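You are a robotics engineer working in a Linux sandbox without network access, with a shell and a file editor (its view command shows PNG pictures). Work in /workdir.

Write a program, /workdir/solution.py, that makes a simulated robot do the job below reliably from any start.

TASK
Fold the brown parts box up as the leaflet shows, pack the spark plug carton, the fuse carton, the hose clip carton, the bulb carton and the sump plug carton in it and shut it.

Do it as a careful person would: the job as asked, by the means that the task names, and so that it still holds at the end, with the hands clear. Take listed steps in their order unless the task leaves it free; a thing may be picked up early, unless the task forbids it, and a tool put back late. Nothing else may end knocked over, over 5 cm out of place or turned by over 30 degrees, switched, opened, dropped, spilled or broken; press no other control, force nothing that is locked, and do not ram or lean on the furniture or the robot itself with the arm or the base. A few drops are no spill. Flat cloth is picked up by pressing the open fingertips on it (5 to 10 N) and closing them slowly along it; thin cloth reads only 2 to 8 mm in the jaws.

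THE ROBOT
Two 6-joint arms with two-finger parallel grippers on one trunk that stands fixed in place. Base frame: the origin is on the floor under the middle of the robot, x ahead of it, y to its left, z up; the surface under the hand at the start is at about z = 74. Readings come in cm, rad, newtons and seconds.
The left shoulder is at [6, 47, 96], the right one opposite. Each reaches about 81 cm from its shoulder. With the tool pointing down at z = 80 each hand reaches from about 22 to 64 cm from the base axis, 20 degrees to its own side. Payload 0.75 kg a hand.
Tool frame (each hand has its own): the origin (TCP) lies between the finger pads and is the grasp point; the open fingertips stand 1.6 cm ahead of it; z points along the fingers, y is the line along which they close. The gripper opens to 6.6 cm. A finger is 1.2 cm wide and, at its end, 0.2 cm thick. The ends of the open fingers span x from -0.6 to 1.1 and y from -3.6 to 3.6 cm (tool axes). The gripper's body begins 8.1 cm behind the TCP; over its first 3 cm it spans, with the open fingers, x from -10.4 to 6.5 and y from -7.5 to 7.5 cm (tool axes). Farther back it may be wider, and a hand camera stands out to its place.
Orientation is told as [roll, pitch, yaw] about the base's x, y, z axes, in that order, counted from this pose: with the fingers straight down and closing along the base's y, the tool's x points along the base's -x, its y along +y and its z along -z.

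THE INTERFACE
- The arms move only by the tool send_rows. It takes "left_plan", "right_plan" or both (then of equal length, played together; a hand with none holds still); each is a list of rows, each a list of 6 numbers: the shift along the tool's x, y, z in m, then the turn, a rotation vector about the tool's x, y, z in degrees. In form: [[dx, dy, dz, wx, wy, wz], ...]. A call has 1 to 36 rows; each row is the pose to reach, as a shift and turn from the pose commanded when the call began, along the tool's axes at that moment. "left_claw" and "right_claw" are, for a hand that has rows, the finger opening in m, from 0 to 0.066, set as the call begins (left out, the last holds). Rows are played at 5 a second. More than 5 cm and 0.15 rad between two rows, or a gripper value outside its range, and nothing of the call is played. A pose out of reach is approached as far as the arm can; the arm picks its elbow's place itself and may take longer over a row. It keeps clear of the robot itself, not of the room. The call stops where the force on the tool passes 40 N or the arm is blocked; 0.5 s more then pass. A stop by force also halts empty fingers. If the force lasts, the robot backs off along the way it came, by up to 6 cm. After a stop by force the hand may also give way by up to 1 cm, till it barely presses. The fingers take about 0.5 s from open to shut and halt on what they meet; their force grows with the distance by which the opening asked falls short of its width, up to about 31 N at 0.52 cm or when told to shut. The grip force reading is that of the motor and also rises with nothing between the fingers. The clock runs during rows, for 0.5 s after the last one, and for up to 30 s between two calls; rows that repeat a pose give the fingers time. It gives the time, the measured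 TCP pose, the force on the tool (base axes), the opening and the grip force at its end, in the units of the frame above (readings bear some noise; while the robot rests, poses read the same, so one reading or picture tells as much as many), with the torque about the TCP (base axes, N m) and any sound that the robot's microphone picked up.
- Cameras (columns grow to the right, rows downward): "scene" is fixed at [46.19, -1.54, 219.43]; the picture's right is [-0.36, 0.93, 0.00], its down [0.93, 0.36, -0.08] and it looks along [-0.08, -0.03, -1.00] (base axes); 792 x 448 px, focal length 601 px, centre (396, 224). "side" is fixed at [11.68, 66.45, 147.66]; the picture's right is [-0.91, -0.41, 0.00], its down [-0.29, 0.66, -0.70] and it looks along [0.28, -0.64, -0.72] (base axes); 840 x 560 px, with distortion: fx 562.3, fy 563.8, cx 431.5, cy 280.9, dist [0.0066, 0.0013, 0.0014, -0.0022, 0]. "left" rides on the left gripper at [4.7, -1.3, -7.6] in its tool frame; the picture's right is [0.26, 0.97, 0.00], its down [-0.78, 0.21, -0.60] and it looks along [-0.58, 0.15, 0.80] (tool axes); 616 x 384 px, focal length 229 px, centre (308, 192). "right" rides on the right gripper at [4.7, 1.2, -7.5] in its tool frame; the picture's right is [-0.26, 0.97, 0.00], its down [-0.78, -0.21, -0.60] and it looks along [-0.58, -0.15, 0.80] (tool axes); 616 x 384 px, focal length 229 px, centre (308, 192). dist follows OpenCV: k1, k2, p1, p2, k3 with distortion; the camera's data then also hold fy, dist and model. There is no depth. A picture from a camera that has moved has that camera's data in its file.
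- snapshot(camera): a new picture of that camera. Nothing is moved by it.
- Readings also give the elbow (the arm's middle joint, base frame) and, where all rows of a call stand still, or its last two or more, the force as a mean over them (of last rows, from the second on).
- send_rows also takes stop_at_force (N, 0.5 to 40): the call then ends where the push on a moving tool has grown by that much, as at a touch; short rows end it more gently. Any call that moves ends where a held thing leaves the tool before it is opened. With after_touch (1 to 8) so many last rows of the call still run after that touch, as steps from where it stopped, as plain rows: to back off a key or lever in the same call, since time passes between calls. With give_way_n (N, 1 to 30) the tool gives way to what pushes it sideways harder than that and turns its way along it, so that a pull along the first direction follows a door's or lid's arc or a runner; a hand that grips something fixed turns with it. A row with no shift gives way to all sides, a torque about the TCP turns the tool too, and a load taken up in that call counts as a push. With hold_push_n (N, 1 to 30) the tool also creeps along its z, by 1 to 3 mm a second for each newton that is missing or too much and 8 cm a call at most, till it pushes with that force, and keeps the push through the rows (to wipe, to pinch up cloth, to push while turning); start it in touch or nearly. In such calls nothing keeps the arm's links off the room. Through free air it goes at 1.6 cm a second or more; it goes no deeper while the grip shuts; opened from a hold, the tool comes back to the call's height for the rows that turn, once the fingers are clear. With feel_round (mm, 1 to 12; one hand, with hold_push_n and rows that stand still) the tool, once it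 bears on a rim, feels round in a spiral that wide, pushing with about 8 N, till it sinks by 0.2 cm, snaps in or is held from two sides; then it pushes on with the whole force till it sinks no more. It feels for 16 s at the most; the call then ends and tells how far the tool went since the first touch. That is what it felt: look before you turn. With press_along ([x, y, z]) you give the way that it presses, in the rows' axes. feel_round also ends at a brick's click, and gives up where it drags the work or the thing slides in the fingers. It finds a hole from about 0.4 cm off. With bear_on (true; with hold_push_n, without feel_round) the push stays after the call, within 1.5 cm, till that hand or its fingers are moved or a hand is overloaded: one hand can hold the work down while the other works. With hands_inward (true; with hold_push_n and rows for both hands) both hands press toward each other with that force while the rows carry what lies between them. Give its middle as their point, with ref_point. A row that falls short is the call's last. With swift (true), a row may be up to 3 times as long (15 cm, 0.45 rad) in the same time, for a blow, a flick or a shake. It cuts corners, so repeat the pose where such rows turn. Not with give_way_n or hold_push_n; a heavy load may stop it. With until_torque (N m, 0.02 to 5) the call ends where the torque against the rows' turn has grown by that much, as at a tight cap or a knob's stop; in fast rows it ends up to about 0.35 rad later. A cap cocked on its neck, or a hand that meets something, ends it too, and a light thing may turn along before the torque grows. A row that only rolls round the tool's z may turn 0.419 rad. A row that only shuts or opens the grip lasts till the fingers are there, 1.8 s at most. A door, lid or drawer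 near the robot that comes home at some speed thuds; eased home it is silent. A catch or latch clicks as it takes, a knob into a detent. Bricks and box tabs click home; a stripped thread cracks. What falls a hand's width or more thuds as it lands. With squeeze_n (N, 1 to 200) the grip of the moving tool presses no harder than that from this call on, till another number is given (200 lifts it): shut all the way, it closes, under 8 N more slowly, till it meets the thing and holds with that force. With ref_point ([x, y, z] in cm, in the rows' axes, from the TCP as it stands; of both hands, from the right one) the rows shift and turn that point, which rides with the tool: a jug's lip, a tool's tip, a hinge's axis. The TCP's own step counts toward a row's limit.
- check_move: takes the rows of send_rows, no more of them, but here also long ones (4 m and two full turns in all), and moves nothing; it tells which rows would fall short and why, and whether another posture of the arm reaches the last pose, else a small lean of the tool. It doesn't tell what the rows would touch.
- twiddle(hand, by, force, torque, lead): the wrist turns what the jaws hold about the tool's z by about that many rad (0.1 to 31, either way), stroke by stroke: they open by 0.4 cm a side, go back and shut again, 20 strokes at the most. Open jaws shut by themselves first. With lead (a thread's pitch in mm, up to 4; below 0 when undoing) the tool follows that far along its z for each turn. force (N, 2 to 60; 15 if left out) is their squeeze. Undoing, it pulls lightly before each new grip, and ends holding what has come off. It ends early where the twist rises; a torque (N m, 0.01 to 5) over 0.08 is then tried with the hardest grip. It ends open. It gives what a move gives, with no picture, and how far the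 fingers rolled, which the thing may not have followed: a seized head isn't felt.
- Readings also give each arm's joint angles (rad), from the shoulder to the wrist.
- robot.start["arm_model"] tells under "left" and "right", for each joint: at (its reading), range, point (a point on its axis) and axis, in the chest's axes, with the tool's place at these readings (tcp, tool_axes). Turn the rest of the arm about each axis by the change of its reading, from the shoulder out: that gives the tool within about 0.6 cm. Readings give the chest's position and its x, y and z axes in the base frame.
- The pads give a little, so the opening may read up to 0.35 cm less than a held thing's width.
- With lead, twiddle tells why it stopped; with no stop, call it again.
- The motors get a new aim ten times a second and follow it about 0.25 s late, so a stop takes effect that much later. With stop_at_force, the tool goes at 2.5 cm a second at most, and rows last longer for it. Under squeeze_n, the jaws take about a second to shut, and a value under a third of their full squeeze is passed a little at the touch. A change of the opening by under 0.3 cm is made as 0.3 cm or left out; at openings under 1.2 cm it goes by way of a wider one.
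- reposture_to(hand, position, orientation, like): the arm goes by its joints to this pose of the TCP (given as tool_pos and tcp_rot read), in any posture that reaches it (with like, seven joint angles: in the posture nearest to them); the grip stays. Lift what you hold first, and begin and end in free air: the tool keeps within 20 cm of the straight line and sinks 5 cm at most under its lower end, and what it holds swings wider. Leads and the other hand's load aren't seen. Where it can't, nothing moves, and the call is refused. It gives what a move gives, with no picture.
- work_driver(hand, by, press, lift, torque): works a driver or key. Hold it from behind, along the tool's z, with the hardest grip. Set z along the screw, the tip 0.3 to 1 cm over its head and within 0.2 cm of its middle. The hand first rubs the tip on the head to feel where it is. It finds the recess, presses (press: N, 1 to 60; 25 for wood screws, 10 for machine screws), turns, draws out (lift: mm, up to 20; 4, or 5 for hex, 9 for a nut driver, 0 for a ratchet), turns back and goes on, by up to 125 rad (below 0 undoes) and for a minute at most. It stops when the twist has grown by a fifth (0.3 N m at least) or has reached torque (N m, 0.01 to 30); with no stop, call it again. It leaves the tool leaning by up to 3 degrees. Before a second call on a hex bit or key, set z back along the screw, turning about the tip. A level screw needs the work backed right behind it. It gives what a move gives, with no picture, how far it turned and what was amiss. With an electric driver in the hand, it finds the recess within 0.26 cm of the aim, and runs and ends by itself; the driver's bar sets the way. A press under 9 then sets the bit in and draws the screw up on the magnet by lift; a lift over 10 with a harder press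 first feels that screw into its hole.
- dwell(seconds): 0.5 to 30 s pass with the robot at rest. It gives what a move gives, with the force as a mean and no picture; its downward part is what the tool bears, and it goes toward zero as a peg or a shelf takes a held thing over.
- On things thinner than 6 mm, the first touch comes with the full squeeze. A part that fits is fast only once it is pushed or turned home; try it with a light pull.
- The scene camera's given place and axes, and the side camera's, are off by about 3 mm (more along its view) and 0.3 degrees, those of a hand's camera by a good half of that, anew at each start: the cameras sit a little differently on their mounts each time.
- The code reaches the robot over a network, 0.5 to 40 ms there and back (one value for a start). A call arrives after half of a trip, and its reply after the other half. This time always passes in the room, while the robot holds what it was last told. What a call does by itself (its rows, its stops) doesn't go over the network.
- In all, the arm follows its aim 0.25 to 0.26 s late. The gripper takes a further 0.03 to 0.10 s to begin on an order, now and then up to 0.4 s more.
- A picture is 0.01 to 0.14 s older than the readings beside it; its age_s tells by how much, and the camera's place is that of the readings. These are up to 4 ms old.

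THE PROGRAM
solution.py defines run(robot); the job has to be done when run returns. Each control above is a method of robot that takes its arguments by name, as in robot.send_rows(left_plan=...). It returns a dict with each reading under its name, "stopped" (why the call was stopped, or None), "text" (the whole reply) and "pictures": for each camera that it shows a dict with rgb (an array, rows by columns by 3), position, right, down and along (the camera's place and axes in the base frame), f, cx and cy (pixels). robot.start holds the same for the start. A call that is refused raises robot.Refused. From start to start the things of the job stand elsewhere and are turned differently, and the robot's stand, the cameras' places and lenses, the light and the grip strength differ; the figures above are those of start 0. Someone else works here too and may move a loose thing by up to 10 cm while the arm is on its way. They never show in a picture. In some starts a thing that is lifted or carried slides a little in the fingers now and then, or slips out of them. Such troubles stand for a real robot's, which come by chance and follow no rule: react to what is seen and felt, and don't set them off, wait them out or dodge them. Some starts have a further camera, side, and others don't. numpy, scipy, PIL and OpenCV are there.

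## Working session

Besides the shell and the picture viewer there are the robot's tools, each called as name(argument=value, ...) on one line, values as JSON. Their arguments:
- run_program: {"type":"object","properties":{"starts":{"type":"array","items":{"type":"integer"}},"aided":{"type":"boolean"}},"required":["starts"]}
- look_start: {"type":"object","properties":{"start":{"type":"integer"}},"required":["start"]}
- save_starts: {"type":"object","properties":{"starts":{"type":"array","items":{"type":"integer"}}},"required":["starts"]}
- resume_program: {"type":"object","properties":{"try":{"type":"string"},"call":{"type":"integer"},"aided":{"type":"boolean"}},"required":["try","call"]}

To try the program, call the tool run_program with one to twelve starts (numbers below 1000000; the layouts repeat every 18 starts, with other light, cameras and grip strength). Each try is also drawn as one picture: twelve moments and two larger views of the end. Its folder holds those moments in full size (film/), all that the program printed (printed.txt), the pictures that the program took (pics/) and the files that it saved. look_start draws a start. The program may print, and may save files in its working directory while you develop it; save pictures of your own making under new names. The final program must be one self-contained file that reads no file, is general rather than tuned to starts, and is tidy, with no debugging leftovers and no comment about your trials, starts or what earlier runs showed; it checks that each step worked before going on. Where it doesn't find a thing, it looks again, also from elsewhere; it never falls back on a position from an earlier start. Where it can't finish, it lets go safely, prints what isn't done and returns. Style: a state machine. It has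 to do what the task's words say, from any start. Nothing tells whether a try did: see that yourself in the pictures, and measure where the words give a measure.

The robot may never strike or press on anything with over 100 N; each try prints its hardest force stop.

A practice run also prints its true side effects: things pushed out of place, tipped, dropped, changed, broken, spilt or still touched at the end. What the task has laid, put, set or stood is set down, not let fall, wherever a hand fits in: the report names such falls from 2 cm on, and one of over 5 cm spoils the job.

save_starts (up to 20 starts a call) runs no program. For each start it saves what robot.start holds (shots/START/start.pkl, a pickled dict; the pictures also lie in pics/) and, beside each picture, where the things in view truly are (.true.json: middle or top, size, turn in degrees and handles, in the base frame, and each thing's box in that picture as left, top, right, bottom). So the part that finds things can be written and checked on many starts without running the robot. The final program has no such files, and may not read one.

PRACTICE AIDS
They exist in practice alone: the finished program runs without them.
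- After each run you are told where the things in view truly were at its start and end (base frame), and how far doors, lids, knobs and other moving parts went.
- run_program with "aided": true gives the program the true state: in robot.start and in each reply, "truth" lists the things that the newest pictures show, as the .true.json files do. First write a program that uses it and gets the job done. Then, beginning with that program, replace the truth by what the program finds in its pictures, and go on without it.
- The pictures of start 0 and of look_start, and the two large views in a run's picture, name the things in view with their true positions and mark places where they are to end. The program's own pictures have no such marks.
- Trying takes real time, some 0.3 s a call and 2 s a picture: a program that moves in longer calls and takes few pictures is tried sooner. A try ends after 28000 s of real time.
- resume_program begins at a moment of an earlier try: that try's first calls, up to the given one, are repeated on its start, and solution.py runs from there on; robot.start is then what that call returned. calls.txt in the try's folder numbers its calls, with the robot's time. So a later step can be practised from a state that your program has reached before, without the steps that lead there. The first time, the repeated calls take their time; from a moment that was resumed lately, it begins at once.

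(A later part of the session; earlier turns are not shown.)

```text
truly, at the end (base frame, cm): brown parts box middle [35.7, 1.9, 74.1], turned -179.0 degrees; spark plug carton middle [39.6, 4.7, 75.4], turned -180.0 degrees; brown parts box inside top [35.7, 1.7, 74.3], turned -179.0 degrees; fuse carton middle [30.8, 4.2, 75.3], turned 1.0 degrees; hose clip carton middle [35.7, -1.2, 75.5], turned -89.0 degrees; bulb carton middle [40.7, -0.6, 75.4], turned -89.0 degrees; sump plug carton middle [30.6, -1.0, 75.4], turned 91.0 degrees; amber lens middle [37.8, 76.2, 75.9], turned -90.0 degrees; chrome bezel middle [48.8, 84.6, 76.0], turned -90.0 degrees; bezel rest middle [48.8, 84.6, 74.8], turned -90.0 degrees
truly, parts that move: brown parts box lid turns from 90 (shut) to 0 (open) degrees: 0 at the start, -0.2 to 94.5 on the way, 94.5 at the end; brown parts box inner wall turns from 90 (shut) to 0 (open) degrees: -0 at the start, -0.1 to 140.2 on the way, 88.1 at the end; brown parts box lid flap turns from 90 (shut) to 0 (open) degrees: 0 at the start, -21.9 to 119.2 on the way, 85.2 at the end; brown parts box right front ear turns from 90 (shut) to 0 (open) degrees: -0 at the start, -60 to 151 on the way, 89.6 at the end; brown parts box right lid wing turns from 90 (shut) to 0 (open) degrees: 0 at the start, 0 to 152.4 on the way, 90.6 at the end; brown parts box back wall turns from 90 (shut) to 0 (open) degrees: -0 at the start, -0.9 to 90.6 on the way, 87.8 at the end; brown parts box wall top turns from 90 (shut) to 0 (open) degrees: -0 at the start, -0.4 to 94.1 on the way, 91.1 at the end; brown parts box front wall turns from 90 (shut) to 0 (open) degrees: -0 at the start, -0 to 90.5 on the way, 89.5 at the end
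Could not pack the cartons: stopped in row 8 (left hand): the held thing left the tool; the commanded pose is now the measured one
The box is folded, packed and shut.

start 71: the program ran to its end; ended at 1142 s after 685 calls; force stops 0; side effects: none; picture: runs/086_start71/film.png
truly, at the start (base frame, cm): brown parts box middle [40.2, -10.6, 74.1], turned -15.0 degrees; spark plug carton middle [26.4, 24.5, 75.1], turned -52.0 degrees; brown parts box inside top [40.2, -10.5, 74.3], turned -15.0 degrees; fuse carton middle [37.0, 37.9, 75.0], turned -91.0 degrees; hose clip carton middle [50.4, 33.4, 75.2], turned 43.0 degrees; bulb carton middle [24.9, -32.1, 75.1], turned 50.0 degrees; sump plug carton middle [47.7, -42.2, 75.1], turned 120.0 degrees; brown parts box lid flap middle [47.9, 17.1, 74.1], turned to 0.0 degrees (shut 90.0, open 0.0); brown parts box left side middle [27.8, -7.2, 74.1], turned to 0.0 degrees (shut 90.0, open 0.0); brown parts box left lid wing middle [34.2, 11.7, 74.1], turned to 0.0 degrees (shut 90.0, open 0.0); brown parts box left front ear middle [25.2, -16.8, 74.1], turned to -0.0 degrees (shut 90.0, open 0.0); brown parts box front wall middle [37.5, -20.3, 74.1], turned to -0.0 degrees (shut 90.0, open 0.0); brown parts box lid middle [45.4, 8.3, 74.1], turned to 0.0 degrees (shut 90.0, open 0.0); brown parts box wall top middle [36.7, -23.2, 74.1], turned to -0.0 degrees (shut 90.0, open 0.0); brown parts box left back ear middle [30.5, 2.4, 74.1], turned to 0.0 degrees (shut 90.0, open 0.0); brown parts box back wall middle [42.9, -0.9, 74.1], turned to -0.0 degrees (shut 90.0, open 0.0)
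truly, at the end (base frame, cm): brown parts box middle [35.3, -2.3, 74.1], turned 1.0 degrees; spark plug carton middle [39.0, -4.3, 75.4], turned -179.0 degrees; brown parts box inside top [35.3, -2.1, 74.3], turned 1.0 degrees; fuse carton middle [30.6, -5.1, 75.3], turned 1.0 degrees; hose clip carton middle [35.3, 0.9, 75.5], turned -91.0 degrees; bulb carton middle [40.1, 0.8, 75.4], turned -89.0 degrees; sump plug carton middle [30.2, 0.3, 75.4], turned -89.0 degrees; amber lens middle [37.8, 66.2, 75.9], turned -90.0 degrees; clear lens middle [37.8, 75.9, 75.9], turned -90.0 degrees; red lens middle [37.8, 85.6, 75.9], turned -90.0 degrees; chrome bezel middle [48.8, 74.6, 76.0], turned -90.0 degrees; bezel rest middle [48.8, 74.6, 74.8], turned -90.0 degrees
truly, parts that move: brown parts box lid flap turns from 90 (shut) to 0 (open) degrees: 0 at the start, -22.9 to 118.9 on the way, 85 at the end; brown parts box left side turns from 90 (shut) to 0 (open) degrees: 0 at the start, 0 to 152.8 on the way, 90.3 at the end; brown parts box left lid wing turns from 90 (shut) to 0 (open) degrees: 0 at the start, 0 to 151.6 on the way, 90.1 at the end; brown parts box left front ear turns from 90 (shut) to 0 (open) degrees: -0 at the start, -51.6 to 150.6 on the way, 89.6 at the end; brown parts box front wall turns from 90 (shut) to 0 (open) degrees: -0 at the start, -0 to 90.6 on the way, 89.5 at the end; brown parts box lid turns from 90 (shut) to 0 (open) degrees: 0 at the start, -0.2 to 94.9 on the way, 94.7 at the end; brown parts box wall top turns from 90 (shut) to 0 (open) degrees: -0 at the start, -0.9 to 94.3 on the way, 91.3 at the end; brown parts box left back ear turns from 90 (shut) to 0 (open) degrees: 0 at the start, -51.6 to 166.7 on the way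, 98.7 at the end
The box is folded, packed and shut.

start 72: the program ran to its end; ended at 1208 s after 748 calls; force stops 0; side effects: none; picture: runs/086_start72/film.png
truly, at the start (base frame, cm): brown parts box middle [35.1, 8.7, 74.1], turned -168.0 degrees; spark plug carton middle [30.4, 39.1, 75.1], turned -17.0 degrees; brown parts box inside top [35.2, 8.5, 74.3], turned -168.0 degrees; fuse carton middle [55.8, 24.0, 75.0], turned 50.0 degrees; hose clip carton middle [42.0, 37.2, 75.2], turned 148.0 degrees; bulb carton middle [53.6, -29.9, 75.1], turned -71.0 degrees; sump plug carton middle [38.5, -46.0, 75.1], turned -159.0 degrees; brown parts box lid middle [39.2, -10.5, 74.1], turned to -0.0 degrees (shut 90.0, open 0.0); brown parts box right lid wing middle [27.8, -13.3, 74.1], turned to 0.0 degrees (shut 90.0, open 0.0); brown parts box back wall middle [37.2, -1.2, 74.1], turned to -0.0 degrees (shut 90.0, open 0.0); brown parts box right back ear middle [24.7, -3.8, 74.1], turned to 0.0 degrees (shut 90.0, open 0.0); brown parts box lid flap middle [41.1, -19.4, 74.1], turned to 0.0 degrees (shut 90.0, open 0.0); brown parts box front wall middle [33.0, 18.5, 74.1], turned to -0.0 degrees (shut 90.0, open 0.0); brown parts box wall top middle [32.4, 21.5, 74.1], turned to -0.0 degrees (shut 90.0, open 0.0); brown parts box inner wall middle [31.8, 24.3, 74.1], turned to -0.0 degrees (shut 90.0, open 0.0); brown parts box left front ear middle [45.6, 21.1, 74.1], turned to -0.0 degrees (shut 90.0, open 0.0)
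truly, at the end (base frame, cm): brown parts box middle [35.4, 2.2, 74.1], turned 178.0 degrees; spark plug carton middle [39.1, 5.1, 75.4], turned -3.0 degrees; brown parts box inside top [35.4, 2.0, 74.3], turned 178.0 degrees; fuse carton middle [30.7, 4.9, 75.3], turned -2.0 degrees; hose clip carton middle [35.5, -0.4, 75.5], turned 87.0 degrees; bulb carton middle [40.1, -0.5, 75.4], turned -92.0 degrees; sump plug carton middle [30.4, -0.4, 75.4], turned -93.0 degrees; amber lens middle [37.8, 76.2, 75.9], turned -90.0 degrees; chrome bezel middle [48.8, 84.6, 76.0], turned -90.0 degrees; bezel rest middle [48.8, 84.6, 74.8], turned -90.0 degrees
truly, parts that move: brown parts box lid turns from 90 (shut) to 0 (open) degrees: -0 at the start, -0.1 to 93.6 on the way, 93.6 at the end; brown parts box right lid wing turns from 90 (shut) to 0 (open) degrees: 0 at the start, 0 to 156.6 on the way, 93.3 at the end; brown parts box back wall turns from 90 (shut) to 0 (open) degrees: -0 at the start, -0.6 to 90.6 on the way, 87.8 at the end; brown parts box right back ear turns from 90 (shut) to 0 (open) degrees: 0 at the start, -58.6 to 166.8 on the way, 98.6 at the end; brown parts box lid flap turns from 90 (shut) to 0 (open) degrees: 0 at the start, -22.5 to 121.5 on the way, 86.2 at the end; brown parts box front wall turns from 90 (shut) to 0 (open) degrees: -0 at the start, -0.1 to 90.6 on the way, 89.5 at the end; brown parts box wall top turns from 90 (shut) to 0 (open) degrees: -0 at the start, -0.5 to 94.5 on the way, 91.7 at the end; brown parts box inner wall turns from 90 (shut) to 0 (open) degrees: -0 at the start, -0.3 to 140.7 on the way, 87.5 at the end
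The box is folded, packed and shut.

start 73: the program ran to its end; ended at 1285 s after 798 calls; force stops 1, the hardest at 53 N; side effects: none; picture: runs/086_start73/film.png
truly, at the start (base frame, cm): brown parts box middle [36.6, 5.7, 74.1], turned 161.0 degrees; spark plug carton middle [25.6, 29.8, 75.1], turned -7.0 degrees; brown parts box inside top [36.6, 5.5, 74.3], turned 161.0 degrees; fuse carton middle [59.8, 26.0, 75.0], turned 2.0 degrees; hose clip carton middle [41.5, 34.2, 75.2], turned -71.0 degrees; bulb carton middle [38.1, -35.9, 75.1], turned 110.0 degrees; sump plug carton middle [46.0, -34.4, 75.1], turned -59.0 degrees; brown parts box lid middle [30.1, -12.8, 74.1], turned to -0.0 degrees (shut 90.0, open 0.0); brown parts box back wall middle [33.3, -3.8, 74.1], turned to -0.0 degrees (shut 90.0, open 0.0); brown parts box left lid wing middle [41.0, -17.0, 74.1], turned to 0.0 degrees (shut 90.0, open 0.0); brown parts box left back ear middle [45.4, -8.0, 74.1], turned to 0.0 degrees (shut 90.0, open 0.0); brown parts box lid flap middle [27.1, -21.4, 74.1], turned to 0.0 degrees (shut 90.0, open 0.0); brown parts box right lid wing middle [19.0, -9.3, 74.1], turned to 0.0 degrees (shut 90.0, open 0.0); brown parts box right back ear middle [21.2, 0.5, 74.1], turned to 0.0 degrees (shut 90.0, open 0.0); brown parts box left side middle [48.7, 1.4, 74.1], turned to 0.0 degrees (shut 90.0, open 0.0); brown parts box right front ear middle [27.9, 19.4, 74.1], turned to -0.0 degrees (shut 90.0, open 0.0)
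truly, at the end (base frame, cm): brown parts box middle [36.3, 2.8, 74.1], turned -176.0 degrees; spark plug carton middle [39.9, 6.0, 75.4], turned -176.0 degrees; brown parts box inside top [36.3, 2.7, 74.3], turned -176.0 degrees; fuse carton middle [31.4, 4.9, 75.3], turned 4.0 degrees; hose clip carton middle [36.7, -0.1, 75.5], turned -87.0 degrees; bulb carton middle [41.2, 0.9, 75.4], turned -86.0 degrees; sump plug carton middle [31.5, -0.2, 75.4], turned 94.0 degrees; amber lens middle [37.8, 76.2, 75.9], turned -90.0 degrees; clear lens middle [37.8, 85.9, 75.9], turned -90.0 degrees; chrome bezel middle [48.8, 84.6, 76.0], turned -90.0 degrees; red lens middle [37.8, 95.6, 75.9], turned -90.0 degrees
truly, parts that move: brown parts box lid turns from 90 (shut) to 0 (open) degrees: -0 at the start, -0.2 to 94.8 on the way, 94.8 at the end; brown parts box back wall turns from 90 (shut) to 0 (open) degrees: -0 at the start, -1.5 to 90.6 on the way, 90.6 at the end; brown parts box left lid wing turns from 90 (shut) to 0 (open) degrees: 0 at the start, 0 to 153.3 on the way, 91 at the end; brown parts box left back ear turns from 90 (shut) to 0 (open) degrees: 0 at the start, -71.3 to 158.1 on the way, 93 at the end; brown parts box lid flap turns from 90 (shut) to 0 (open) degrees: 0 at the start, -27.4 to 111.3 on the way, 85 at the end; brown parts box right lid wing turns from 90 (shut) to 0 (open) degrees: 0 at the start, 0 to 155.5 on the way, 89.3 at the end; brown parts box right back ear turns from 90 (shut) to 0 (open) degrees: 0 at the start, -60.3 to 164.4 on the way, 97 at the end; brown parts box left side turns from 90 (shut) to 0 (open) degrees: 0 at the start, 0 to 158.8 on the way, 90.6 at the end
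Could not fold the lid's wings in and crease its flap: stopped in row 23 (left hand): the force on the tool passed its limit at 53 N (the readings are from after the stop); the commanded pose is now the measured one
The box is folded, packed and shut.

start 74: the program ran to its end; ended at 1060 s after 637 calls; force stops 0; side effects: none; picture: runs/086_start74/film.png
truly, at the start (base frame, cm): brown parts box middle [41.0, 2.0, 74.1], turned 172.0 degrees; spark plug carton middle [27.0, 41.8, 75.1], turned 19.0 degrees; brown parts box inside top [40.9, 1.8, 74.3], turned 172.0 degrees; fuse carton middle [42.8, 44.6, 75.0], turned 35.0 degrees; hose clip carton middle [54.2, 31.7, 75.2], turned 151.0 degrees; bulb carton middle [44.2, -41.0, 75.1], turned -85.0 degrees; sump plug carton middle [33.6, -35.9, 75.1], turned 161.0 degrees; brown parts box lid middle [38.2, -17.5, 74.1], turned to -0.0 degrees (shut 90.0, open 0.0); brown parts box back wall middle [39.5, -8.0, 74.1], turned to -0.0 degrees (shut 90.0, open 0.0); brown parts box left lid wing middle [49.7, -19.5, 74.1], turned to 0.0 degrees (shut 90.0, open 0.0); brown parts box lid flap middle [36.8, -26.5, 74.1], turned to 0.0 degrees (shut 90.0, open 0.0); brown parts box right lid wing middle [26.5, -16.1, 74.1], turned to 0.0 degrees (shut 90.0, open 0.0); brown parts box left back ear middle [52.2, -9.8, 74.1], turned to 0.0 degrees (shut 90.0, open 0.0); brown parts box right back ear middle [26.9, -6.1, 74.1], turned to 0.0 degrees (shut 90.0, open 0.0); brown parts box inner wall middle [43.3, 17.8, 74.1], turned to -0.0 degrees (shut 90.0, open 0.0); brown parts box left side middle [53.7, 0.1, 74.1], turned to 0.0 degrees (shut 90.0, open 0.0)
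truly, at the end (base frame, cm): brown parts box middle [35.5, 1.6, 74.1], turned 179.0 degrees; spark plug carton middle [39.8, 4.4, 75.4], turned -1.0 degrees; brown parts box inside top [35.5, 1.4, 74.3], turned 179.0 degrees; hose clip carton middle [35.5, -1.2, 75.5], turned 91.0 degrees; bulb carton middle [40.6, -1.3, 75.4], turned -90.0 degrees; sump plug carton middle [30.5, -1.2, 75.4], turned -91.0 degrees; amber lens middle [37.8, 76.2, 75.9], turned -90.0 degrees; clear lens middle [37.8, 85.9, 75.9], turned -90.0 degrees; chrome bezel middle [48.8, 84.6, 76.0], turned -90.0 degrees; red lens middle [37.8, 95.6, 75.9], turned -90.0 degrees
truly, parts that move: brown parts box lid turns from 90 (shut) to 0 (open) degrees: -0 at the start, -1.4 to 94.6 on the way, 94.6 at the end; brown parts box back wall turns from 90 (shut) to 0 (open) degrees: -0 at the start, -1.6 to 90.6 on the way, 87.8 at the end; brown parts box left lid wing turns from 90 (shut) to 0 (open) degrees: 0 at the start, 0 to 153.8 on the way, 91.4 at the end; brown parts box lid flap turns from 90 (shut) to 0 (open) degrees: 0 at the start, -19.2 to 119.6 on the way, 85.2 at the end; brown parts box right lid wing turns from 90 (shut) to 0 (open) degrees: 0 at the start, 0 to 152.2 on the way, 90.6 at the end; brown parts box left back ear turns from 90 (shut) to 0 (open) degrees: 0 at the start, -68.4 to 158.5 on the way, 95.4 at the end; brown parts box right back ear turns from 90 (shut) to 0 (open) degrees: 0 at the start, -63.4 to 164.4 on the way, 97.2 at the end; brown parts box inner wall turns from 90 (shut) to 0 (open) degrees: -0 at the start, -0.1 to 140.9 on the way, 88.1 at the end
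The box is folded, packed and shut.

start 75: the program ran to its end; ended at 1179 s after 713 calls; force stops 0; side effects: none; picture: runs/086_start75/film.png
truly, at the start (base frame, cm): brown parts box middle [38.7, 0.5, 74.1], turned 162.0 degrees; spark plug carton middle [49.2, 24.2, 75.1], turned -124.0 degrees; brown parts box inside top [38.7, 0.4, 74.3], turned 162.0 degrees; fuse carton middle [40.1, 28.9, 75.0], turned -97.0 degrees; hose clip carton middle [33.0, 26.3, 75.2], turned -98.0 degrees; bulb carton middle [30.3, -42.7, 75.1], turned -70.0 degrees; sump plug carton middle [49.6, -41.0, 75.1], turned -22.0 degrees; brown parts box lid middle [32.6, -18.1, 74.1], turned to -0.0 degrees (shut 90.0, open 0.0); brown parts box back wall middle [35.6, -9.0, 74.1], turned to -0.0 degrees (shut 90.0, open 0.0); brown parts box right front ear middle [29.7, 14.1, 74.1], turned to -0.0 degrees (shut 90.0, open 0.0); brown parts box right lid wing middle [21.4, -14.7, 74.1], turned to 0.0 degrees (shut 90.0, open 0.0); brown parts box lid flap middle [29.7, -26.7, 74.1], turned to 0.0 degrees (shut 90.0, open 0.0); brown parts box right back ear middle [23.4, -4.9, 74.1], turned to 0.0 degrees (shut 90.0, open 0.0); brown parts box left lid wing middle [43.6, -22.1, 74.1], turned to 0.0 degrees (shut 90.0, open 0.0); brown parts box left back ear middle [47.7, -13.0, 74.1], turned to 0.0 degrees (shut 90.0, open 0.0); brown parts box wall top middle [42.9, 12.9, 74.1], turned to -0.0 degrees (shut 90.0, open 0.0)
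truly, at the end (base frame, cm): brown parts box middle [35.6, 1.8, 74.1], turned -180.0 degrees; spark plug carton middle [40.0, 4.8, 75.4], turned 180.0 degrees; brown parts box inside top [35.6, 1.6, 74.3], turned -180.0 degrees; fuse carton middle [31.1, 4.1, 75.3], turned 0.0 degrees; hose clip carton middle [35.6, -1.1, 75.5], turned -90.0 degrees; bulb carton middle [40.4, -0.5, 75.4], turned 90.0 degrees; sump plug carton middle [30.3, -0.9, 75.4], turned 90.0 degrees; amber lens middle [37.8, 71.2, 75.9], turned -90.0 degrees; clear lens middle [37.8, 80.9, 75.9], turned -90.0 degrees; red lens middle [37.8, 90.6, 75.9], turned -90.0 degrees; chrome bezel middle [48.8, 79.6, 76.0], turned -90.0 degrees; bezel rest middle [48.8, 79.6, 74.8], turned -90.0 degrees
truly, parts that move: brown parts box lid turns from 90 (shut) to 0 (open) degrees: -0 at the start, -0.1 to 94.4 on the way, 94.4 at the end; brown parts box back wall turns from 90 (shut) to 0 (open) degrees: -0 at the start, -0.7 to 90.6 on the way, 90 at the end; brown parts box right front ear turns from 90 (shut) to 0 (open) degrees: -0 at the start, -56.3 to 150.9 on the way, 89.6 at the end; brown parts box right lid wing turns from 90 (shut) to 0 (open) degrees: 0 at the start, 0 to 155.1 on the way, 92.7 at the end; brown parts box lid flap turns from 90 (shut) to 0 (open) degrees: 0 at the start, -19 to 121.4 on the way, 85.4 at the end; brown parts box right back ear turns from 90 (shut) to 0 (open) degrees: 0 at the start, -56.3 to 166.7 on the way, 98.3 at the end; brown parts box left lid wing turns from 90 (shut) to 0 (open) degrees: 0 at the start, 0 to 162.9 on the way, 96.8 at the end; brown parts box left back ear turns from 90 (shut) to 0 (open) degrees: 0 at the start, -54.9 to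 159 on the way, 94.6 at the end
The box is folded, packed and shut.

start 76: the program ran to its end; ended at 1061 s after 630 calls; force stops 0; side effects: none; picture: runs/086_start76/film.png
truly, at the start (base frame, cm): brown parts box middle [35.8, 2.8, 74.1], turned 173.0 degrees; spark plug carton middle [38.2, 27.9, 75.1], turned 137.0 degrees; brown parts box inside top [35.8, 2.7, 74.3], turned 173.0 degrees; fuse carton middle [26.9, 43.8, 75.0], turned -16.0 degrees; hose clip carton middle [61.6, 23.2, 75.2], turned -3.0 degrees; bulb carton middle [24.4, -45.3, 75.1], turned -106.0 degrees; sump plug carton middle [42.6, -40.3, 75.1], turned -117.0 degrees; brown parts box inner wall middle [37.9, 18.7, 74.1], turned to -0.0 degrees (shut 90.0, open 0.0); brown parts box wall top middle [37.5, 15.8, 74.1], turned to -0.0 degrees (shut 90.0, open 0.0); brown parts box front wall middle [37.1, 12.8, 74.1], turned to -0.0 degrees (shut 90.0, open 0.0); brown parts box right front ear middle [24.4, 14.4, 74.1], turned to -0.0 degrees (shut 90.0, open 0.0); brown parts box left front ear middle [49.8, 11.1, 74.1], turned to -0.0 degrees (shut 90.0, open 0.0); brown parts box right side middle [23.1, 4.5, 74.1], turned to 0.0 degrees (shut 90.0, open 0.0); brown parts box right back ear middle [21.8, -5.4, 74.1], turned to 0.0 degrees (shut 90.0, open 0.0); brown parts box right lid wing middle [21.6, -15.4, 74.1], turned to 0.0 degrees (shut 90.0, open 0.0); brown parts box left side middle [48.5, 1.2, 74.1], turned to 0.0 degrees (shut 90.0, open 0.0)
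truly, at the end (base frame, cm): brown parts box middle [35.2, 1.6, 74.1], turned -180.0 degrees; spark plug carton middle [38.9, 4.5, 75.4], turned -180.0 degrees; brown parts box inside top [35.2, 1.4, 74.3], turned -180.0 degrees; fuse carton middle [30.2, 4.2, 75.3], turned 0.0 degrees; hose clip carton middle [35.3, -1.0, 75.5], turned -90.0 degrees; bulb carton middle [40.1, -1.1, 75.4], turned -90.0 degrees; sump plug carton middle [30.2, -1.1, 75.4], turned -91.0 degrees; amber lens middle [37.8, 76.2, 75.9], turned -90.0 degrees; clear lens middle [37.8, 85.9, 75.9], turned -90.0 degrees; chrome bezel middle [48.8, 84.6, 76.0], turned -90.0 degrees; red lens middle [37.8, 95.6, 75.9], turned -90.0 degrees
truly, parts that move: brown parts box inner wall turns from 90 (shut) to 0 (open) degrees: -0 at the start, -0 to 139.1 on the way, 88.9 at the end; brown parts box wall top turns from 90 (shut) to 0 (open) degrees: -0 at the start, -0.3 to 93.9 on the way, 90.3 at the end; brown parts box front wall turns from 90 (shut) to 0 (open) degrees: -0 at the start, -0 to 90.6 on the way, 89.5 at the end; brown parts box right front ear turns from 90 (shut) to 0 (open) degrees: -0 at the start, -51.9 to 151.3 on the way, 89.6 at the end; brown parts box left front ear turns from 90 (shut) to 0 (open) degrees: -0 at the start, -42 to 148.7 on the way, 89.6 at the end; brown parts box right side turns from 90 (shut) to 0 (open) degrees: 0 at the start, 0 to 152.9 on the way, 90.2 at the end; brown parts box right back ear turns from 90 (shut) to 0 (open) degrees: 0 at the start, -52.1 to 171.1 on the way, 101.2 at the end; brown parts box right lid wing turns from 90 (shut) to 0 (open) degrees: 0 at the start, 0 to 150.5 on the way, 89.5 at the end
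The box is folded, packed and shut.

start 77: the program ran to its end; ended at 1106 s after 667 calls; force stops 0; side effects: none; picture: runs/086_start77/film.png
truly, at the start (base frame, cm): brown parts box middle [39.3, 6.6, 74.1], turned -175.0 degrees; spark plug carton middle [40.0, 37.6, 75.1], turned 147.0 degrees; brown parts box inside top [39.3, 6.5, 74.3], turned -175.0 degrees; fuse carton middle [55.1, 26.3, 75.0], turned 48.0 degrees; hose clip carton middle [64.6, 38.0, 75.2], turned 20.0 degrees; bulb carton middle [40.2, -46.6, 75.1], turned 89.0 degrees; sump plug carton middle [41.6, -30.3, 75.1], turned 137.0 degrees; brown parts box right back ear middle [27.5, -4.5, 74.1], turned to 0.0 degrees (shut 90.0, open 0.0); brown parts box right lid wing middle [29.5, -14.3, 74.1], turned to 0.0 degrees (shut 90.0, open 0.0); brown parts box inner wall middle [37.8, 22.6, 74.1], turned to -0.0 degrees (shut 90.0, open 0.0); brown parts box wall top middle [38.0, 19.6, 74.1], turned to -0.0 degrees (shut 90.0, open 0.0); brown parts box front wall middle [38.3, 16.7, 74.1], turned to -0.0 degrees (shut 90.0, open 0.0); brown parts box back wall middle [40.2, -3.4, 74.1], turned to -0.0 degrees (shut 90.0, open 0.0); brown parts box right side middle [26.5, 5.4, 74.1], turned to 0.0 degrees (shut 90.0, open 0.0); brown parts box lid middle [41.1, -12.9, 74.1], turned to -0.0 degrees (shut 90.0, open 0.0); brown parts box right front ear middle [25.6, 15.4, 74.1], turned to -0.0 degrees (shut 90.0, open 0.0)
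truly, at the end (base frame, cm): brown parts box middle [35.9, 1.9, 74.1], turned -178.0 degrees; spark plug carton middle [40.1, 4.7, 75.4], turned -179.0 degrees; brown parts box inside top [35.9, 1.8, 74.3], turned -178.0 degrees; fuse carton middle [31.2, 4.3, 75.3], turned 2.0 degrees; hose clip carton middle [35.6, -0.9, 75.5], turned -88.0 degrees; bulb carton middle [40.5, -0.9, 75.4], turned 93.0 degrees; sump plug carton middle [30.7, -1.0, 75.4], turned -87.0 degrees
truly, parts that move: brown parts box right back ear turns from 90 (shut) to 0 (open) degrees: 0 at the start, -63.2 to 165.5 on the way, 97.8 at the end; brown parts box right lid wing turns from 90 (shut) to 0 (open) degrees: 0 at the start, 0 to 153.7 on the way, 91.2 at the end; brown parts box inner wall turns from 90 (shut) to 0 (open) degrees: -0 at the start, -0.1 to 139.6 on the way, 90.1 at the end; brown parts box wall top turns from 90 (shut) to 0 (open) degrees: -0 at the start, -0.4 to 92.6 on the way, 89.2 at the end; brown parts box front wall turns from 90 (shut) to 0 (open) degrees: -0 at the start, -0 to 90.6 on the way, 89.5 at the end; brown parts box back wall turns from 90 (shut) to 0 (open) degrees: -0 at the start, -1.7 to 90.6 on the way, 90.5 at the end; brown parts box right side turns from 90 (shut) to 0 (open) degrees: 0 at the start, 0 to 156.2 on the way, 90.1 at the end; brown parts box lid turns from 90 (shut) to 0 (open) degrees: -0 at the start, -0.2 to 94.1 on the way, 94.1 at the end
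The box is folded, packed and shut.

start 78: the program ran to its end; ended at 1091 s after 652 calls; force stops 0; side effects: none; picture: runs/086_start78/film.png
truly, at the start (base frame, cm): brown parts box middle [39.1, -0.9, 74.1], turned 173.0 degrees; spark plug carton middle [25.5, 30.7, 75.1], turned 137.0 degrees; brown parts box inside top [39.1, -1.1, 74.3], turned 173.0 degrees; fuse carton middle [38.6, 34.5, 75.0], turned -114.0 degrees; hose clip carton middle [53.6, 25.1, 75.2], turned -91.0 degrees; bulb carton middle [57.8, -42.9, 75.1], turned 179.0 degrees; sump plug carton middle [23.9, -59.7, 75.1], turned 19.0 degrees; brown parts box lid middle [36.6, -20.4, 74.1], turned to -0.0 degrees (shut 90.0, open 0.0); brown parts box right front ear middle [27.7, 10.6, 74.1], turned to -0.0 degrees (shut 90.0, open 0.0); brown parts box back wall middle [37.8, -10.9, 74.1], turned to -0.0 degrees (shut 90.0, open 0.0); brown parts box wall top middle [40.7, 12.0, 74.1], turned to -0.0 degrees (shut 90.0, open 0.0); brown parts box front wall middle [40.4, 9.1, 74.1], turned to -0.0 degrees (shut 90.0, open 0.0); brown parts box inner wall middle [41.1, 15.0, 74.1], turned to -0.0 degrees (shut 90.0, open 0.0); brown parts box left lid wing middle [48.2, -22.2, 74.1], turned to 0.0 degrees (shut 90.0, open 0.0); brown parts box right side middle [26.4, 0.7, 74.1], turned to 0.0 degrees (shut 90.0, open 0.0); brown parts box lid flap middle [35.5, -29.4, 74.1], turned to 0.0 degrees (shut 90.0, open 0.0)
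truly, at the end (base frame, cm): brown parts box middle [35.6, 1.5, 74.1], turned -179.0 degrees; spark plug carton middle [39.6, 4.4, 75.4], turned -180.0 degrees; brown parts box inside top [35.6, 1.3, 74.3], turned -179.0 degrees; fuse carton middle [30.9, 3.9, 75.3], turned 0.0 degrees; hose clip carton middle [35.9, -1.4, 75.5], turned -89.0 degrees; bulb carton middle [40.7, -1.0, 75.4], turned -89.0 degrees; sump plug carton middle [30.8, -1.4, 75.4], turned -89.0 degrees; amber lens middle [37.8, 66.2, 75.9], turned -90.0 degrees; clear lens middle [37.8, 75.9, 75.9], turned -90.0 degrees; chrome bezel middle [48.8, 74.6, 76.0], turned -90.0 degrees; bezel rest middle [48.8, 74.6, 74.8], turned -90.0 degrees
truly, parts that move: brown parts box lid turns from 90 (shut) to 0 (open) degrees: -0 at the start, -0.2 to 94.8 on the way, 94.8 at the end; brown parts box right front ear turns from 90 (shut) to 0 (open) degrees: -0 at the start, -59.6 to 151.4 on the way, 89.6 at the end; brown parts box back wall turns from 90 (shut) to 0 (open) degrees: -0 at the start, -3.6 to 90.6 on the way, 87.8 at the end; brown parts box wall top turns from 90 (shut) to 0 (open) degrees: -0 at the start, -0.5 to 94.9 on the way, 91 at the end; brown parts box front wall turns from 90 (shut) to 0 (open) degrees: -0 at the start, -0 to 90.6 on the way, 89.5 at the end; brown parts box inner wall turns from 90 (shut) to 0 (open) degrees: -0 at the start, -0.2 to 139.6 on the way, 88.2 at the end; brown parts box left lid wing turns from 90 (shut) to 0 (open) degrees: 0 at the start, 0 to 153.9 on the way, 91.5 at the end; brown parts box right side turns from 90 (shut) to 0 (open) degrees: 0 at the start, 0 to 155.5 on the way, 90.1 at the end
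The box is folded, packed and shut.
```

```bash
cd /workdir; sed -n '/^CARTONS/,$p' src/b_vision.py; cd runs/086_start67; tail -75 calls.txt | cut -c1-110 | grep -n "" | sed -n 1,75p | awk '{print $1,$2,$3,$4,$5,$6}' | tr '\n' ';' | cut -c1-2500; echo; ls pics | tail -32 | tr '\n' ' '
```

```text
CARTONS = {'spark plug': ('green', (9.0, 2.3, 2.3)), 'fuse': ('red', (7.0, 2.8, 2.0)),
           'hose clip': ('white', (6.5, 3.4, 2.4)), 'bulb': ('yellow', (6.0, 3.4, 2.2)),
           'sump plug': ('blue', (5.5, 4.0, 2.2))}
HALF_TURN = np.diag([-1.0, -1.0, 1.0])


def cuboid_edges():
    """Points along a cube's edges, with the normals of the two faces that meet there."""
    samples = [(a * np.roll(Y, k) + b * np.roll(Z, k) + along * np.roll(X, k), a * np.roll(Y, k), b * np.roll(Z, k))
               for k in range(3) for a in (-1, 1) for b in (-1, 1) for along in np.linspace(-0.8, 0.8, 7)]
    return [np.array(column) for column in zip(*samples)]


EDGE_POINT, EDGE_FACE_A, EDGE_FACE_B = cuboid_edges()


class Carton:
    """One carton: size is along the axes of its pose, length first and height last."""

    def __init__(self, name):
        self.name, self.colour, self.size = name, CARTONS[name][0], vec(*CARTONS[name][1])
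        self.pose = None

    def points(self, pose=None):
        pose = pose or self.pose
        return pose.p + grid(*zip(-self.size / 2, self.size / 2), step=0.4) @ pose.R.T

    def outline_match(self, picture, centres, axes, margin):
        """For many poses, the share of the silhouette with ground outside it and none inside."""
        eye = np.einsum('nji,nj->ni', axes, picture.pose.p - centres)[:, None]
        point = EDGE_POINT * self.size / 2
        on_outline = dot(eye - point, EDGE_FACE_A) * dot(eye - point, EDGE_FACE_B) < 0
        across = unit(np.cross(np.cross(EDGE_FACE_A, EDGE_FACE_B), eye - point))
        across *= margin * np.sign(dot(across, EDGE_FACE_A + EDGE_FACE_B))[..., None]
        outside, inside = (picture.project(centres[:, None] + each @ axes.transpose(0, 2, 1))
                           for each in (point + across, point - across))
        seen = on_outline * picture.sample('clear', outside)
        contrast = picture.sample('ground', outside) - picture.sample('ground', inside)
        return dot(contrast, seen) / np.maximum(seen.sum(1), 0.8 * on_outline.sum(1))

    def fit(self, picture, pose, shift, turn):
        """The best level pose within a shift and a turn of a given one, and its match."""
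        pixel = np.linalg.norm(pose.p - picture.pose.p) / picture.data['f']
        while True:
            steps = grid((-1, 1), (-1, 1), (-1, 1), step=0.3) * [shift, shift, math.radians(turn)]
            centres = pose.p + steps[:, :2] @ pose.R[:, :2].T
            axes = Rotation.from_rotvec(steps[:, 2:] * Z).as_matrix() @ pose.R
            margin = max(0.25, 1.6 * pixel, 0.35 * shift)
            match = sum(self.outline_match(picture, centres, axes, margin * k) for k in (0.7, 1.4)) / 2
            near_best = np.flatnonzero(match > match.max() - 0.01)
            best = near_best[np.argmin(np.linalg.norm(steps[near_best] - steps[near_best].mean(0), axis=1))]
            pose = Pose(centres[best], axes[best])
            if shift < 0.25:
                return pose, match[best] * self.colour_match(picture, pose)
            shift, turn = shift * 0.4, turn * 0.4

    def colour_match(self, picture, pose):
        pixels = picture.project(pose.p + (self.points(pose) - pose.p) * 0.8)[None]
        share = {colour: picture.sample(colour, pixels).mean() for colour, _ in CARTONS.values()}
        own = share.pop(self.colour)
        share.pop('white', None)
        return float(np.clip(own / 0.15 - sum(share.values()) / 0.1, 0, 1))

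    def search(self, picture, where):
        """Find the carton near its last pose, or else lying on any long face in a part of the map."""
        colour = cv2.blur(picture.from_above(self.colour, 2), (5, 5))
        ground = cv2.blur(picture.from_above('table', 2) + picture.from_above('card', 2), (25, 25))
        promise = colour * ground * where
        flat, before = vec(*CARTONS[self.name][1]), self.size
        pose, match = self.fit(picture, self.pose, 1.5, 20) if self.pose else (None, 0.0)
        found = [(match + 0.03, before, pose)]
        for _ in range(4):
            spot = MAP_POINTS.reshape(-1, 3)[promise.argmax()]
            if promise.max() < 0.08 or max(match for match, _, _ in found) > 0.75:
                break
            promise *= np.linalg.norm(MAP_POINTS - spot, axis=2) > 5
            for self.size, yaw in product((flat, flat[[0, 2, 1]]), (0, 60, 120)):
                guess = Pose(spot + Z * self.size[2] / 2, rot(Z * math.radians(yaw)))
                pose, match = self.fit(picture, guess, 2.2, 35)
                doubt = 0.08 * (self.size[2] != flat[2]) + 0.06 * (self.size[2] != before[2])
                found.append((match * where[map_index(pose.p)] - doubt, self.size, pose))
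        match, size, pose = max(found, key=lambda each: each[0])
        if match < 0.45:
            self.size = before
            return False
        turned = self.pose and pose.R[:, 0] @ self.pose.R[:, 0] < 0
        self.size, self.pose = size, Pose(pose.p, pose.R @ HALF_TURN if turned else pose.R)
        return True


1:557 915.7 s send_rows  ;2:558 915.7 s snapshot  ;3:559 916.8 s snapshot  ;4:560 921.4 s send_rows  ;5:561 922.5 s send_rows  ;6:562 923.7 s send_rows  ;7:563 924.8 s send_rows  ;8:564 925.9 s send_rows  ;9:565 927.0 s send_rows  ;10:566 927.7 s send_rows  ;11:567 928.5 s send_rows  ;12:568 932.2 s send_rows  ;13:569 932.2 s snapshot  ;14:570 932.4 s snapshot  ;15:571 936.2 s snapshot  ;16:572 944.0 s send_rows  ;17:573 944.0 s snapshot  ;18:574 944.0 s snapshot  ;19:575 945.7 s send_rows  ;20:576 949.8 s send_rows  ;21:577 954.1 s send_rows  ;22:578 955.3 s send_rows  ;23:579 955.3 s snapshot  ;24:580 956.2 s snapshot  ;25:581 960.6 s send_rows  ;26:582 961.7 s send_rows  ;27:583 962.9 s send_rows  ;28:584 964.2 s send_rows  ;29:585 965.3 s send_rows  ;30:586 966.4 s send_rows  ;31:587 967.1 s send_rows  ;32:588 967.8 s send_rows  ;33:589 971.7 s send_rows  ;34:590 971.7 s snapshot  ;35:591 971.9 s snapshot  ;36:592 975.6 s snapshot  ;37:593 983.5 s send_rows  ;38:594 983.5 s snapshot  ;39:595 983.5 s snapshot  ;40:596 985.1 s send_rows  ;41:597 989.2 s send_rows  ;42:598 993.4 s send_rows  ;43:599 994.5 s send_rows  ;44:600 994.5 s snapshot  ;45:601 994.6 s snapshot  ;46:602 998.9 s send_rows  ;47:603 1000.0 s send_rows  ;48:604 1001.1 s send_rows  ;49:605 1002.4 s send_rows  ;50:606 1003.5 s send_rows  ;51:607 1004.6 s send_rows  ;52:608 1005.4 s send_rows  ;53:609 1006.1 s send_rows  ;54:610 1009.8 s send_rows  ;55:611 1009.8 s snapshot  ;56:612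 1009.9 s snapshot  ;57:613 1013.6 s snapshot  ;58:614 1021.1 s send_rows  ;59:615 1021.1 s snapshot  ;60:616 1021.2 s snapshot  ;61:617 1022.7 s send_rows  ;62:618 1026.9 s send_rows  ;63:619 1031.2 s send_rows  ;64:620 1032.3 s send_rows  ;65:621 1032.3 s snapshot  ;66:622 1033.2 s snapshot  ;67:623 1038.0 s send_rows  ;68:624 1039.1 s send_rows  ;69:625 1040.2 s send_rows  ;70:626 1041.5 s send_rows  ;71:627 1042.6 s send_rows  ;72:628 1043.7 s send_rows  ;73:629 1044.5 s send_rows  ;74:630 1045.2 s send_rows  ;75:631 1048.9 s send_rows  ;

618_right.json 618_right.png 619_scene.json 619_scene.png 629_scene.json 629_scene.png 630_scene.json 630_scene.png 631_side.json 631_side.png 633_left.json 633_left.png 634_scene.json 634_scene.png 639_right.json 639_right.png 640_scene.json 640_scene.png 650_scene.json 650_scene.png 651_scene.json 651_scene.png 652_side.json 652_side.png 654_left.json 654_left.png 655_scene.json 655_scene.png 660_right.json 660_right.png 661_scene.json 661_scene.png 
```

```bash
cd /workdir/runs/086_start67; python - <<'E'
import cv2,numpy as np
ims=[cv2.imread(f'pics/{n}.png') for n in ('651_scene','652_side','654_left','655_scene')]
ims=[cv2.resize(i,(800,480)) for i in ims]
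cv2.imwrite('/workdir/dev/v.png',np.vstack([np.hstack(ims[:2]),np.hstack(ims[2:])]))
E
sed -n '/^MAP_CELL/,/^def blank_panels/p' ../../src/b_vision.py | head -150
```

```text
MAP_CELL = 0.5
MAP_X, MAP_Y = np.arange(0, 90, MAP_CELL), np.arange(-80, 80, MAP_CELL)
MAP_POINTS = np.stack(np.broadcast_arrays(MAP_X[:, None], MAP_Y, TABLE), -1)


def map_index(points):
    cells = np.round((points[..., :2] - [MAP_X[0], MAP_Y[0]]) / MAP_CELL).astype(int)
    return cells[..., 0].clip(0, len(MAP_X) - 1), cells[..., 1].clip(0, len(MAP_Y) - 1)


def disc(radius):
    size = 2 * round(radius / MAP_CELL) + 1
    return cv2.getStructuringElement(cv2.MORPH_ELLIPSE, (size, size))


def around(point, radius):
    return np.linalg.norm(MAP_POINTS[..., :2] - point[:2], axis=2) < radius


def white_balance(data):
    """Factors on red, green and blue that give the card, or else the bench, its usual tint in a camera."""
    colours = Picture(data).from_above(data['rgb'])[abs(MAP_X - 38) < 15][:, abs(MAP_Y) < 45].reshape(-1, 3)
    colours = colours[colours.mean(1) > 0.5 * np.percentile(colours.mean(1), 90)] + 8.0
    tints = np.log(colours / colours[:, 1:2])
    warm = tints[:, 0] - tints[:, 2] > 0.15
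    for chosen, usual in ((warm, (0.19, 0, -0.33)), (~warm, (-0.34, 0, -0.02))):
        if chosen.sum() > 500:
            return np.exp(usual - np.median(tints[chosen], 0))
    return np.ones(3)


def bench_maps(picture):
    """Maps of the bench top in front of the leaflet, and of the leaflet that leans at its far edge."""
    table = cv2.morphologyEx((picture.from_above('table') > 0.5).astype(np.uint8), cv2.MORPH_OPEN, disc(1.5))
    outlines, _ = cv2.findContours(table, cv2.RETR_EXTERNAL, cv2.CHAIN_APPROX_SIMPLE)
    pieces = [outline for outline in outlines if cv2.contourArea(outline) * MAP_CELL ** 2 > 150]
    if not pieces:
        raise Trouble('the bench top is not in view')
    top = cv2.fillConvexPoly(np.zeros_like(table), cv2.convexHull(np.vstack(pieces)), 1)
    paper = (picture.from_above('white') > 0.5) & (MAP_X > 52)[:, None] & (cv2.erode(top, disc(2)) > 0)
    leaflet = cv2.morphologyEx(paper.astype(np.uint8), cv2.MORPH_CLOSE, disc(0.5))
    _, labels, sizes, _ = cv2.connectedComponentsWithStats(leaflet)
    large = np.flatnonzero(sizes[1:, cv2.CC_STAT_AREA] * MAP_CELL ** 2 > 60) + 1
    leaflet = np.maximum.accumulate(np.isin(labels, large), 0)
    return (cv2.erode(top & ~leaflet, disc(1.0)) > 0), leaflet


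def fingertip_pixels(pictures, expected):
    """Where the open fingers' tip corners show in a hand camera's pictures."""
    light = np.max([picture.light for picture in pictures], 0)
    found = []
    for side, pixel in zip((-1, 1), expected):
        patch = cv2.getRectSubPix(light, (33, 33), tuple(map(float, pixel)))
        patch = np.exp(cv2.resize(patch, (165, 165), interpolation=cv2.INTER_CUBIC))
        finger, ground = np.percentile(patch, (6, 65))
        rows, columns = np.nonzero(patch < finger + 0.4 * (ground - finger))
        tip = np.argmax(-side * 0.5 * columns - 0.87 * rows)
        found.append(pixel + (vec(columns[tip], rows[tip]) - 82) / 5)
    return np.array(found)


# ---------------------------------------------------------------- the box

CARD = 0.3
Panel = namedtuple('Panel', 'parent pivot axis outline')


def blank_panels():
```

View /workdir/dev/v.png

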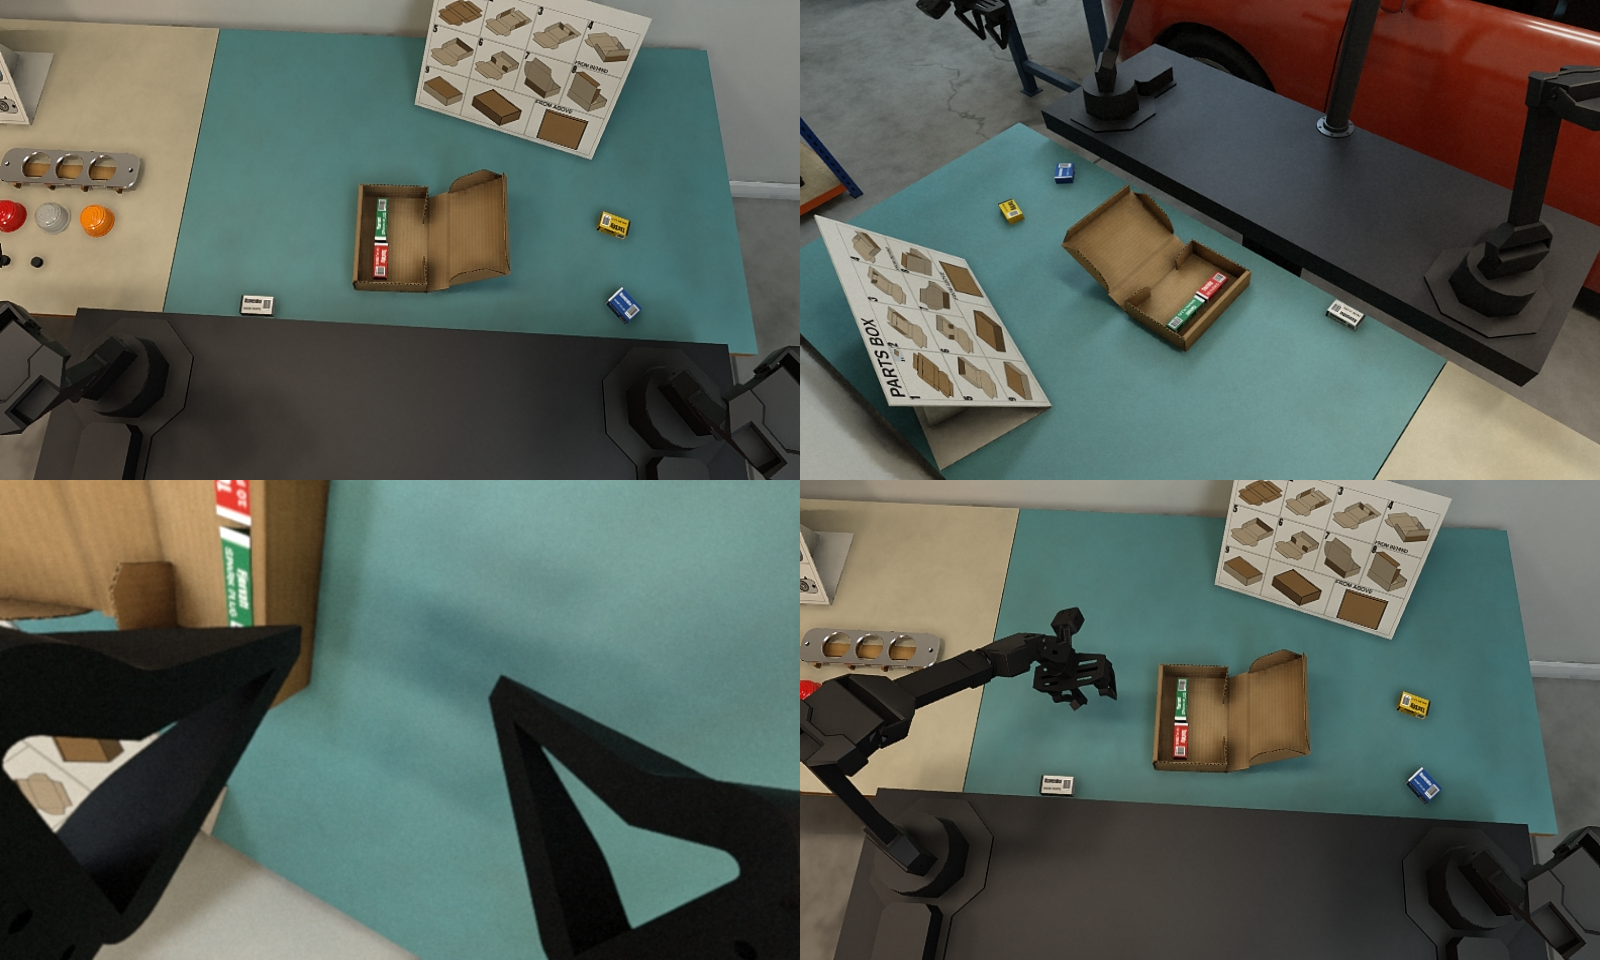

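```bash
cd /workdir; sed -n '1,/^MAP_CELL/p' src/b_vision.py; cat runs/086_start67/pics/651_scene.json | cut -c1-600; cat dev/t_60.py | head -30; ls runs/086_start67/pics | head -12
```

```text
# ---------------------------------------------------------------- pictures

class Picture:
    """A camera picture, the place it was taken from, and its pixels sorted by colour."""

    def __init__(self, data, gain=1.0, pose=None, slack=(0.15, 0.4)):
        self.data = data
        axes = np.column_stack([data['right'], data['down'], data['along']])
        self.pose = pose or Pose(vec(*data['position']), Rotation.from_matrix(axes).as_matrix())
        self.slack = slack  # how far off that place may be, in cm and degrees
        rgb = cv2.GaussianBlur((data['rgb'] * gain).astype(np.float32), (0, 0), 0.6)
        self.red_over_blue = rgb[..., 0] - rgb[..., 2]
        self.warmth = self.red_over_blue / (rgb.sum(2) + 40)
        self.light = np.log(rgb.mean(2) + 8)
        red, green, blue = np.moveaxis(np.log(rgb + 8), 2, 0)
        u, v = red - green, blue - green
        table = (u < -0.17) & (u > -0.7) & (abs(v + 0.2 * (u + 0.35)) < 0.13)
        card = (u > 0.07) & (u < 0.45) & (v < -0.14) & (v > -0.7) & (v < -0.9 * u)
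        usual = np.median(self.light[table | card]) if (table | card).any() else 5.0
        black = (self.light < usual - 0.6) & (abs(u) < 0.28) & (abs(v) < 0.28)
        hand = cv2.morphologyEx(black.astype(np.uint8), cv2.MORPH_OPEN, np.ones((7, 7)))
        masks = {'table': table & (hand == 0), 'card': card & (hand == 0),
                 'clear': cv2.dilate(hand, np.ones((7, 7))) == 0,
                 'green': (u < -0.3) & (v < -0.18), 'red': (u > 0.55) & (v > -0.35),
                 'yellow': (v < -0.75) & (u < 0.38), 'blue': (v > 0.3) & (u < -0.2),
                 'white': (abs(u) < 0.12) & (abs(v) < 0.13) & (self.light > usual + 0.1)}
        table, card = (cv2.morphologyEx(masks[name].astype(np.uint8), cv2.MORPH_OPEN, np.ones((size, size)))
                       for name, size in (('table', 3), ('card', 5)))
        masks['ground'] = cv2.morphologyEx(table | card, cv2.MORPH_CLOSE, np.ones((3, 3)))
        self.mask = {name: mask.astype(np.float32) for name, mask in masks.items()}

    def project(self, points):
        seen = (points - self.pose.p) @ self.pose.R
        depth = np.maximum(seen[..., 2], 0.5)
        x, y = seen[..., 0] / depth, seen[..., 1] / depth
        data = self.data
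        if 'dist' in data:
            k1, k2, p1, p2, k3 = data['dist']
            r = x * x + y * y
            gain = 1 + r * (k1 + r * (k2 + r * k3))
            x, y = (x * gain + 2 * p1 * x * y + p2 * (r + 2 * x * x),
                    y * gain + p1 * (r + 2 * y * y) + 2 * p2 * x * y)
        pixels = np.stack([x * data['f'] + data['cx'], y * data.get('fy', data['f']) + data['cy']], -1)
        return np.where(seen[..., 2:] > 1.5, pixels - 0.5, -1e3)

    def sample(self, image, pixels):
        """Values of an image, or of a named mask, at a two-dimensional array of pixels."""
        image = self.mask[image] if isinstance(image, str) else image
        return cv2.remap(image, pixels.astype(np.float32), None, cv2.INTER_LINEAR)

    def from_above(self, image, height=0.0):
        """The picture laid out on the map of the table."""
        return self.sample(image, self.project(MAP_POINTS + Z * height))

    def edges(self, pixels, normals, reach):
        """Offsets along the normals, and there the steps from card to table and in brightness."""
        offsets = np.arange(-reach - 4, reach + 4.1, 0.5)
        line = pixels[:, None] + normals[:, None] * offsets[:, None]

        def profile(image):
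            values = self.sample(image, line)
            return lambda shift: values[:, 8 + shift:len(offsets) - 8 + shift]

        warmth, colour, light, clear = map(profile, (self.warmth, self.red_over_blue, self.light, 'clear'))
        to_table = (warmth(-6) > 0.09) & (np.minimum(warmth(4), warmth(7)) < -0.035)
        return (offsets[8:-8], to_table * (colour(-2) - colour(2)) / 16,
                abs(light(-2) - light(2)) * (clear(0) > 0.99) / 0.16)


MAP_CELL = 0.5
{"position": [-5.26, -1.97, 184.61], "right": [0.0587, -0.9983, 0.0], "down": [-0.9308, -0.0548, -0.3615], "along": [0.3608, 0.0212, -0.9324], "f": 546.7, "cx": 396.0, "cy": 224.0, "age_s": 0.053}
import pickle,json,cv2,numpy as np
from sol import *
D='../runs/078_start60/pics/'
def load(n):
    d=json.load(open(D+n+'.json')); d['rgb']=cv2.imread(D+n+'.png')[...,::-1].copy(); return d
print({k:v for k,v in load('008_left').items() if k!='rgb'})
st=pickle.load(open('../shots/60/start.pkl','rb'))
G={c:white_balance(d) for c,d in st['pictures'].items()}
for use in (0,1):
    P=Picture(load('005_scene'),G['scene'] if use else 1.0)
    box=Box(vec(40,0,TABLE),math.pi); box.search(P,np.radians(np.arange(0,360,3))); box=Box(box.centre,box.yaw); print(box.fit([P],shift=(2,4)),box.centre)
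    for n in ['008','010','013','015','018','020']:
        p=Picture(load(n+'_left'),G['left'] if use else 1.0,slack=(2,8))
        print(n,round(box.fit([p],shift=(1e-3,1e-3),reaches=(40,30,20,12,8,5,4,3,3)),2),end='; ')
    print()
000_left.json
000_left.png
000_right.json
000_right.png
000_scene.json
000_scene.png
000_side.json
000_side.png
004_scene.json
004_scene.png
005_scene.json
005_scene.png
```

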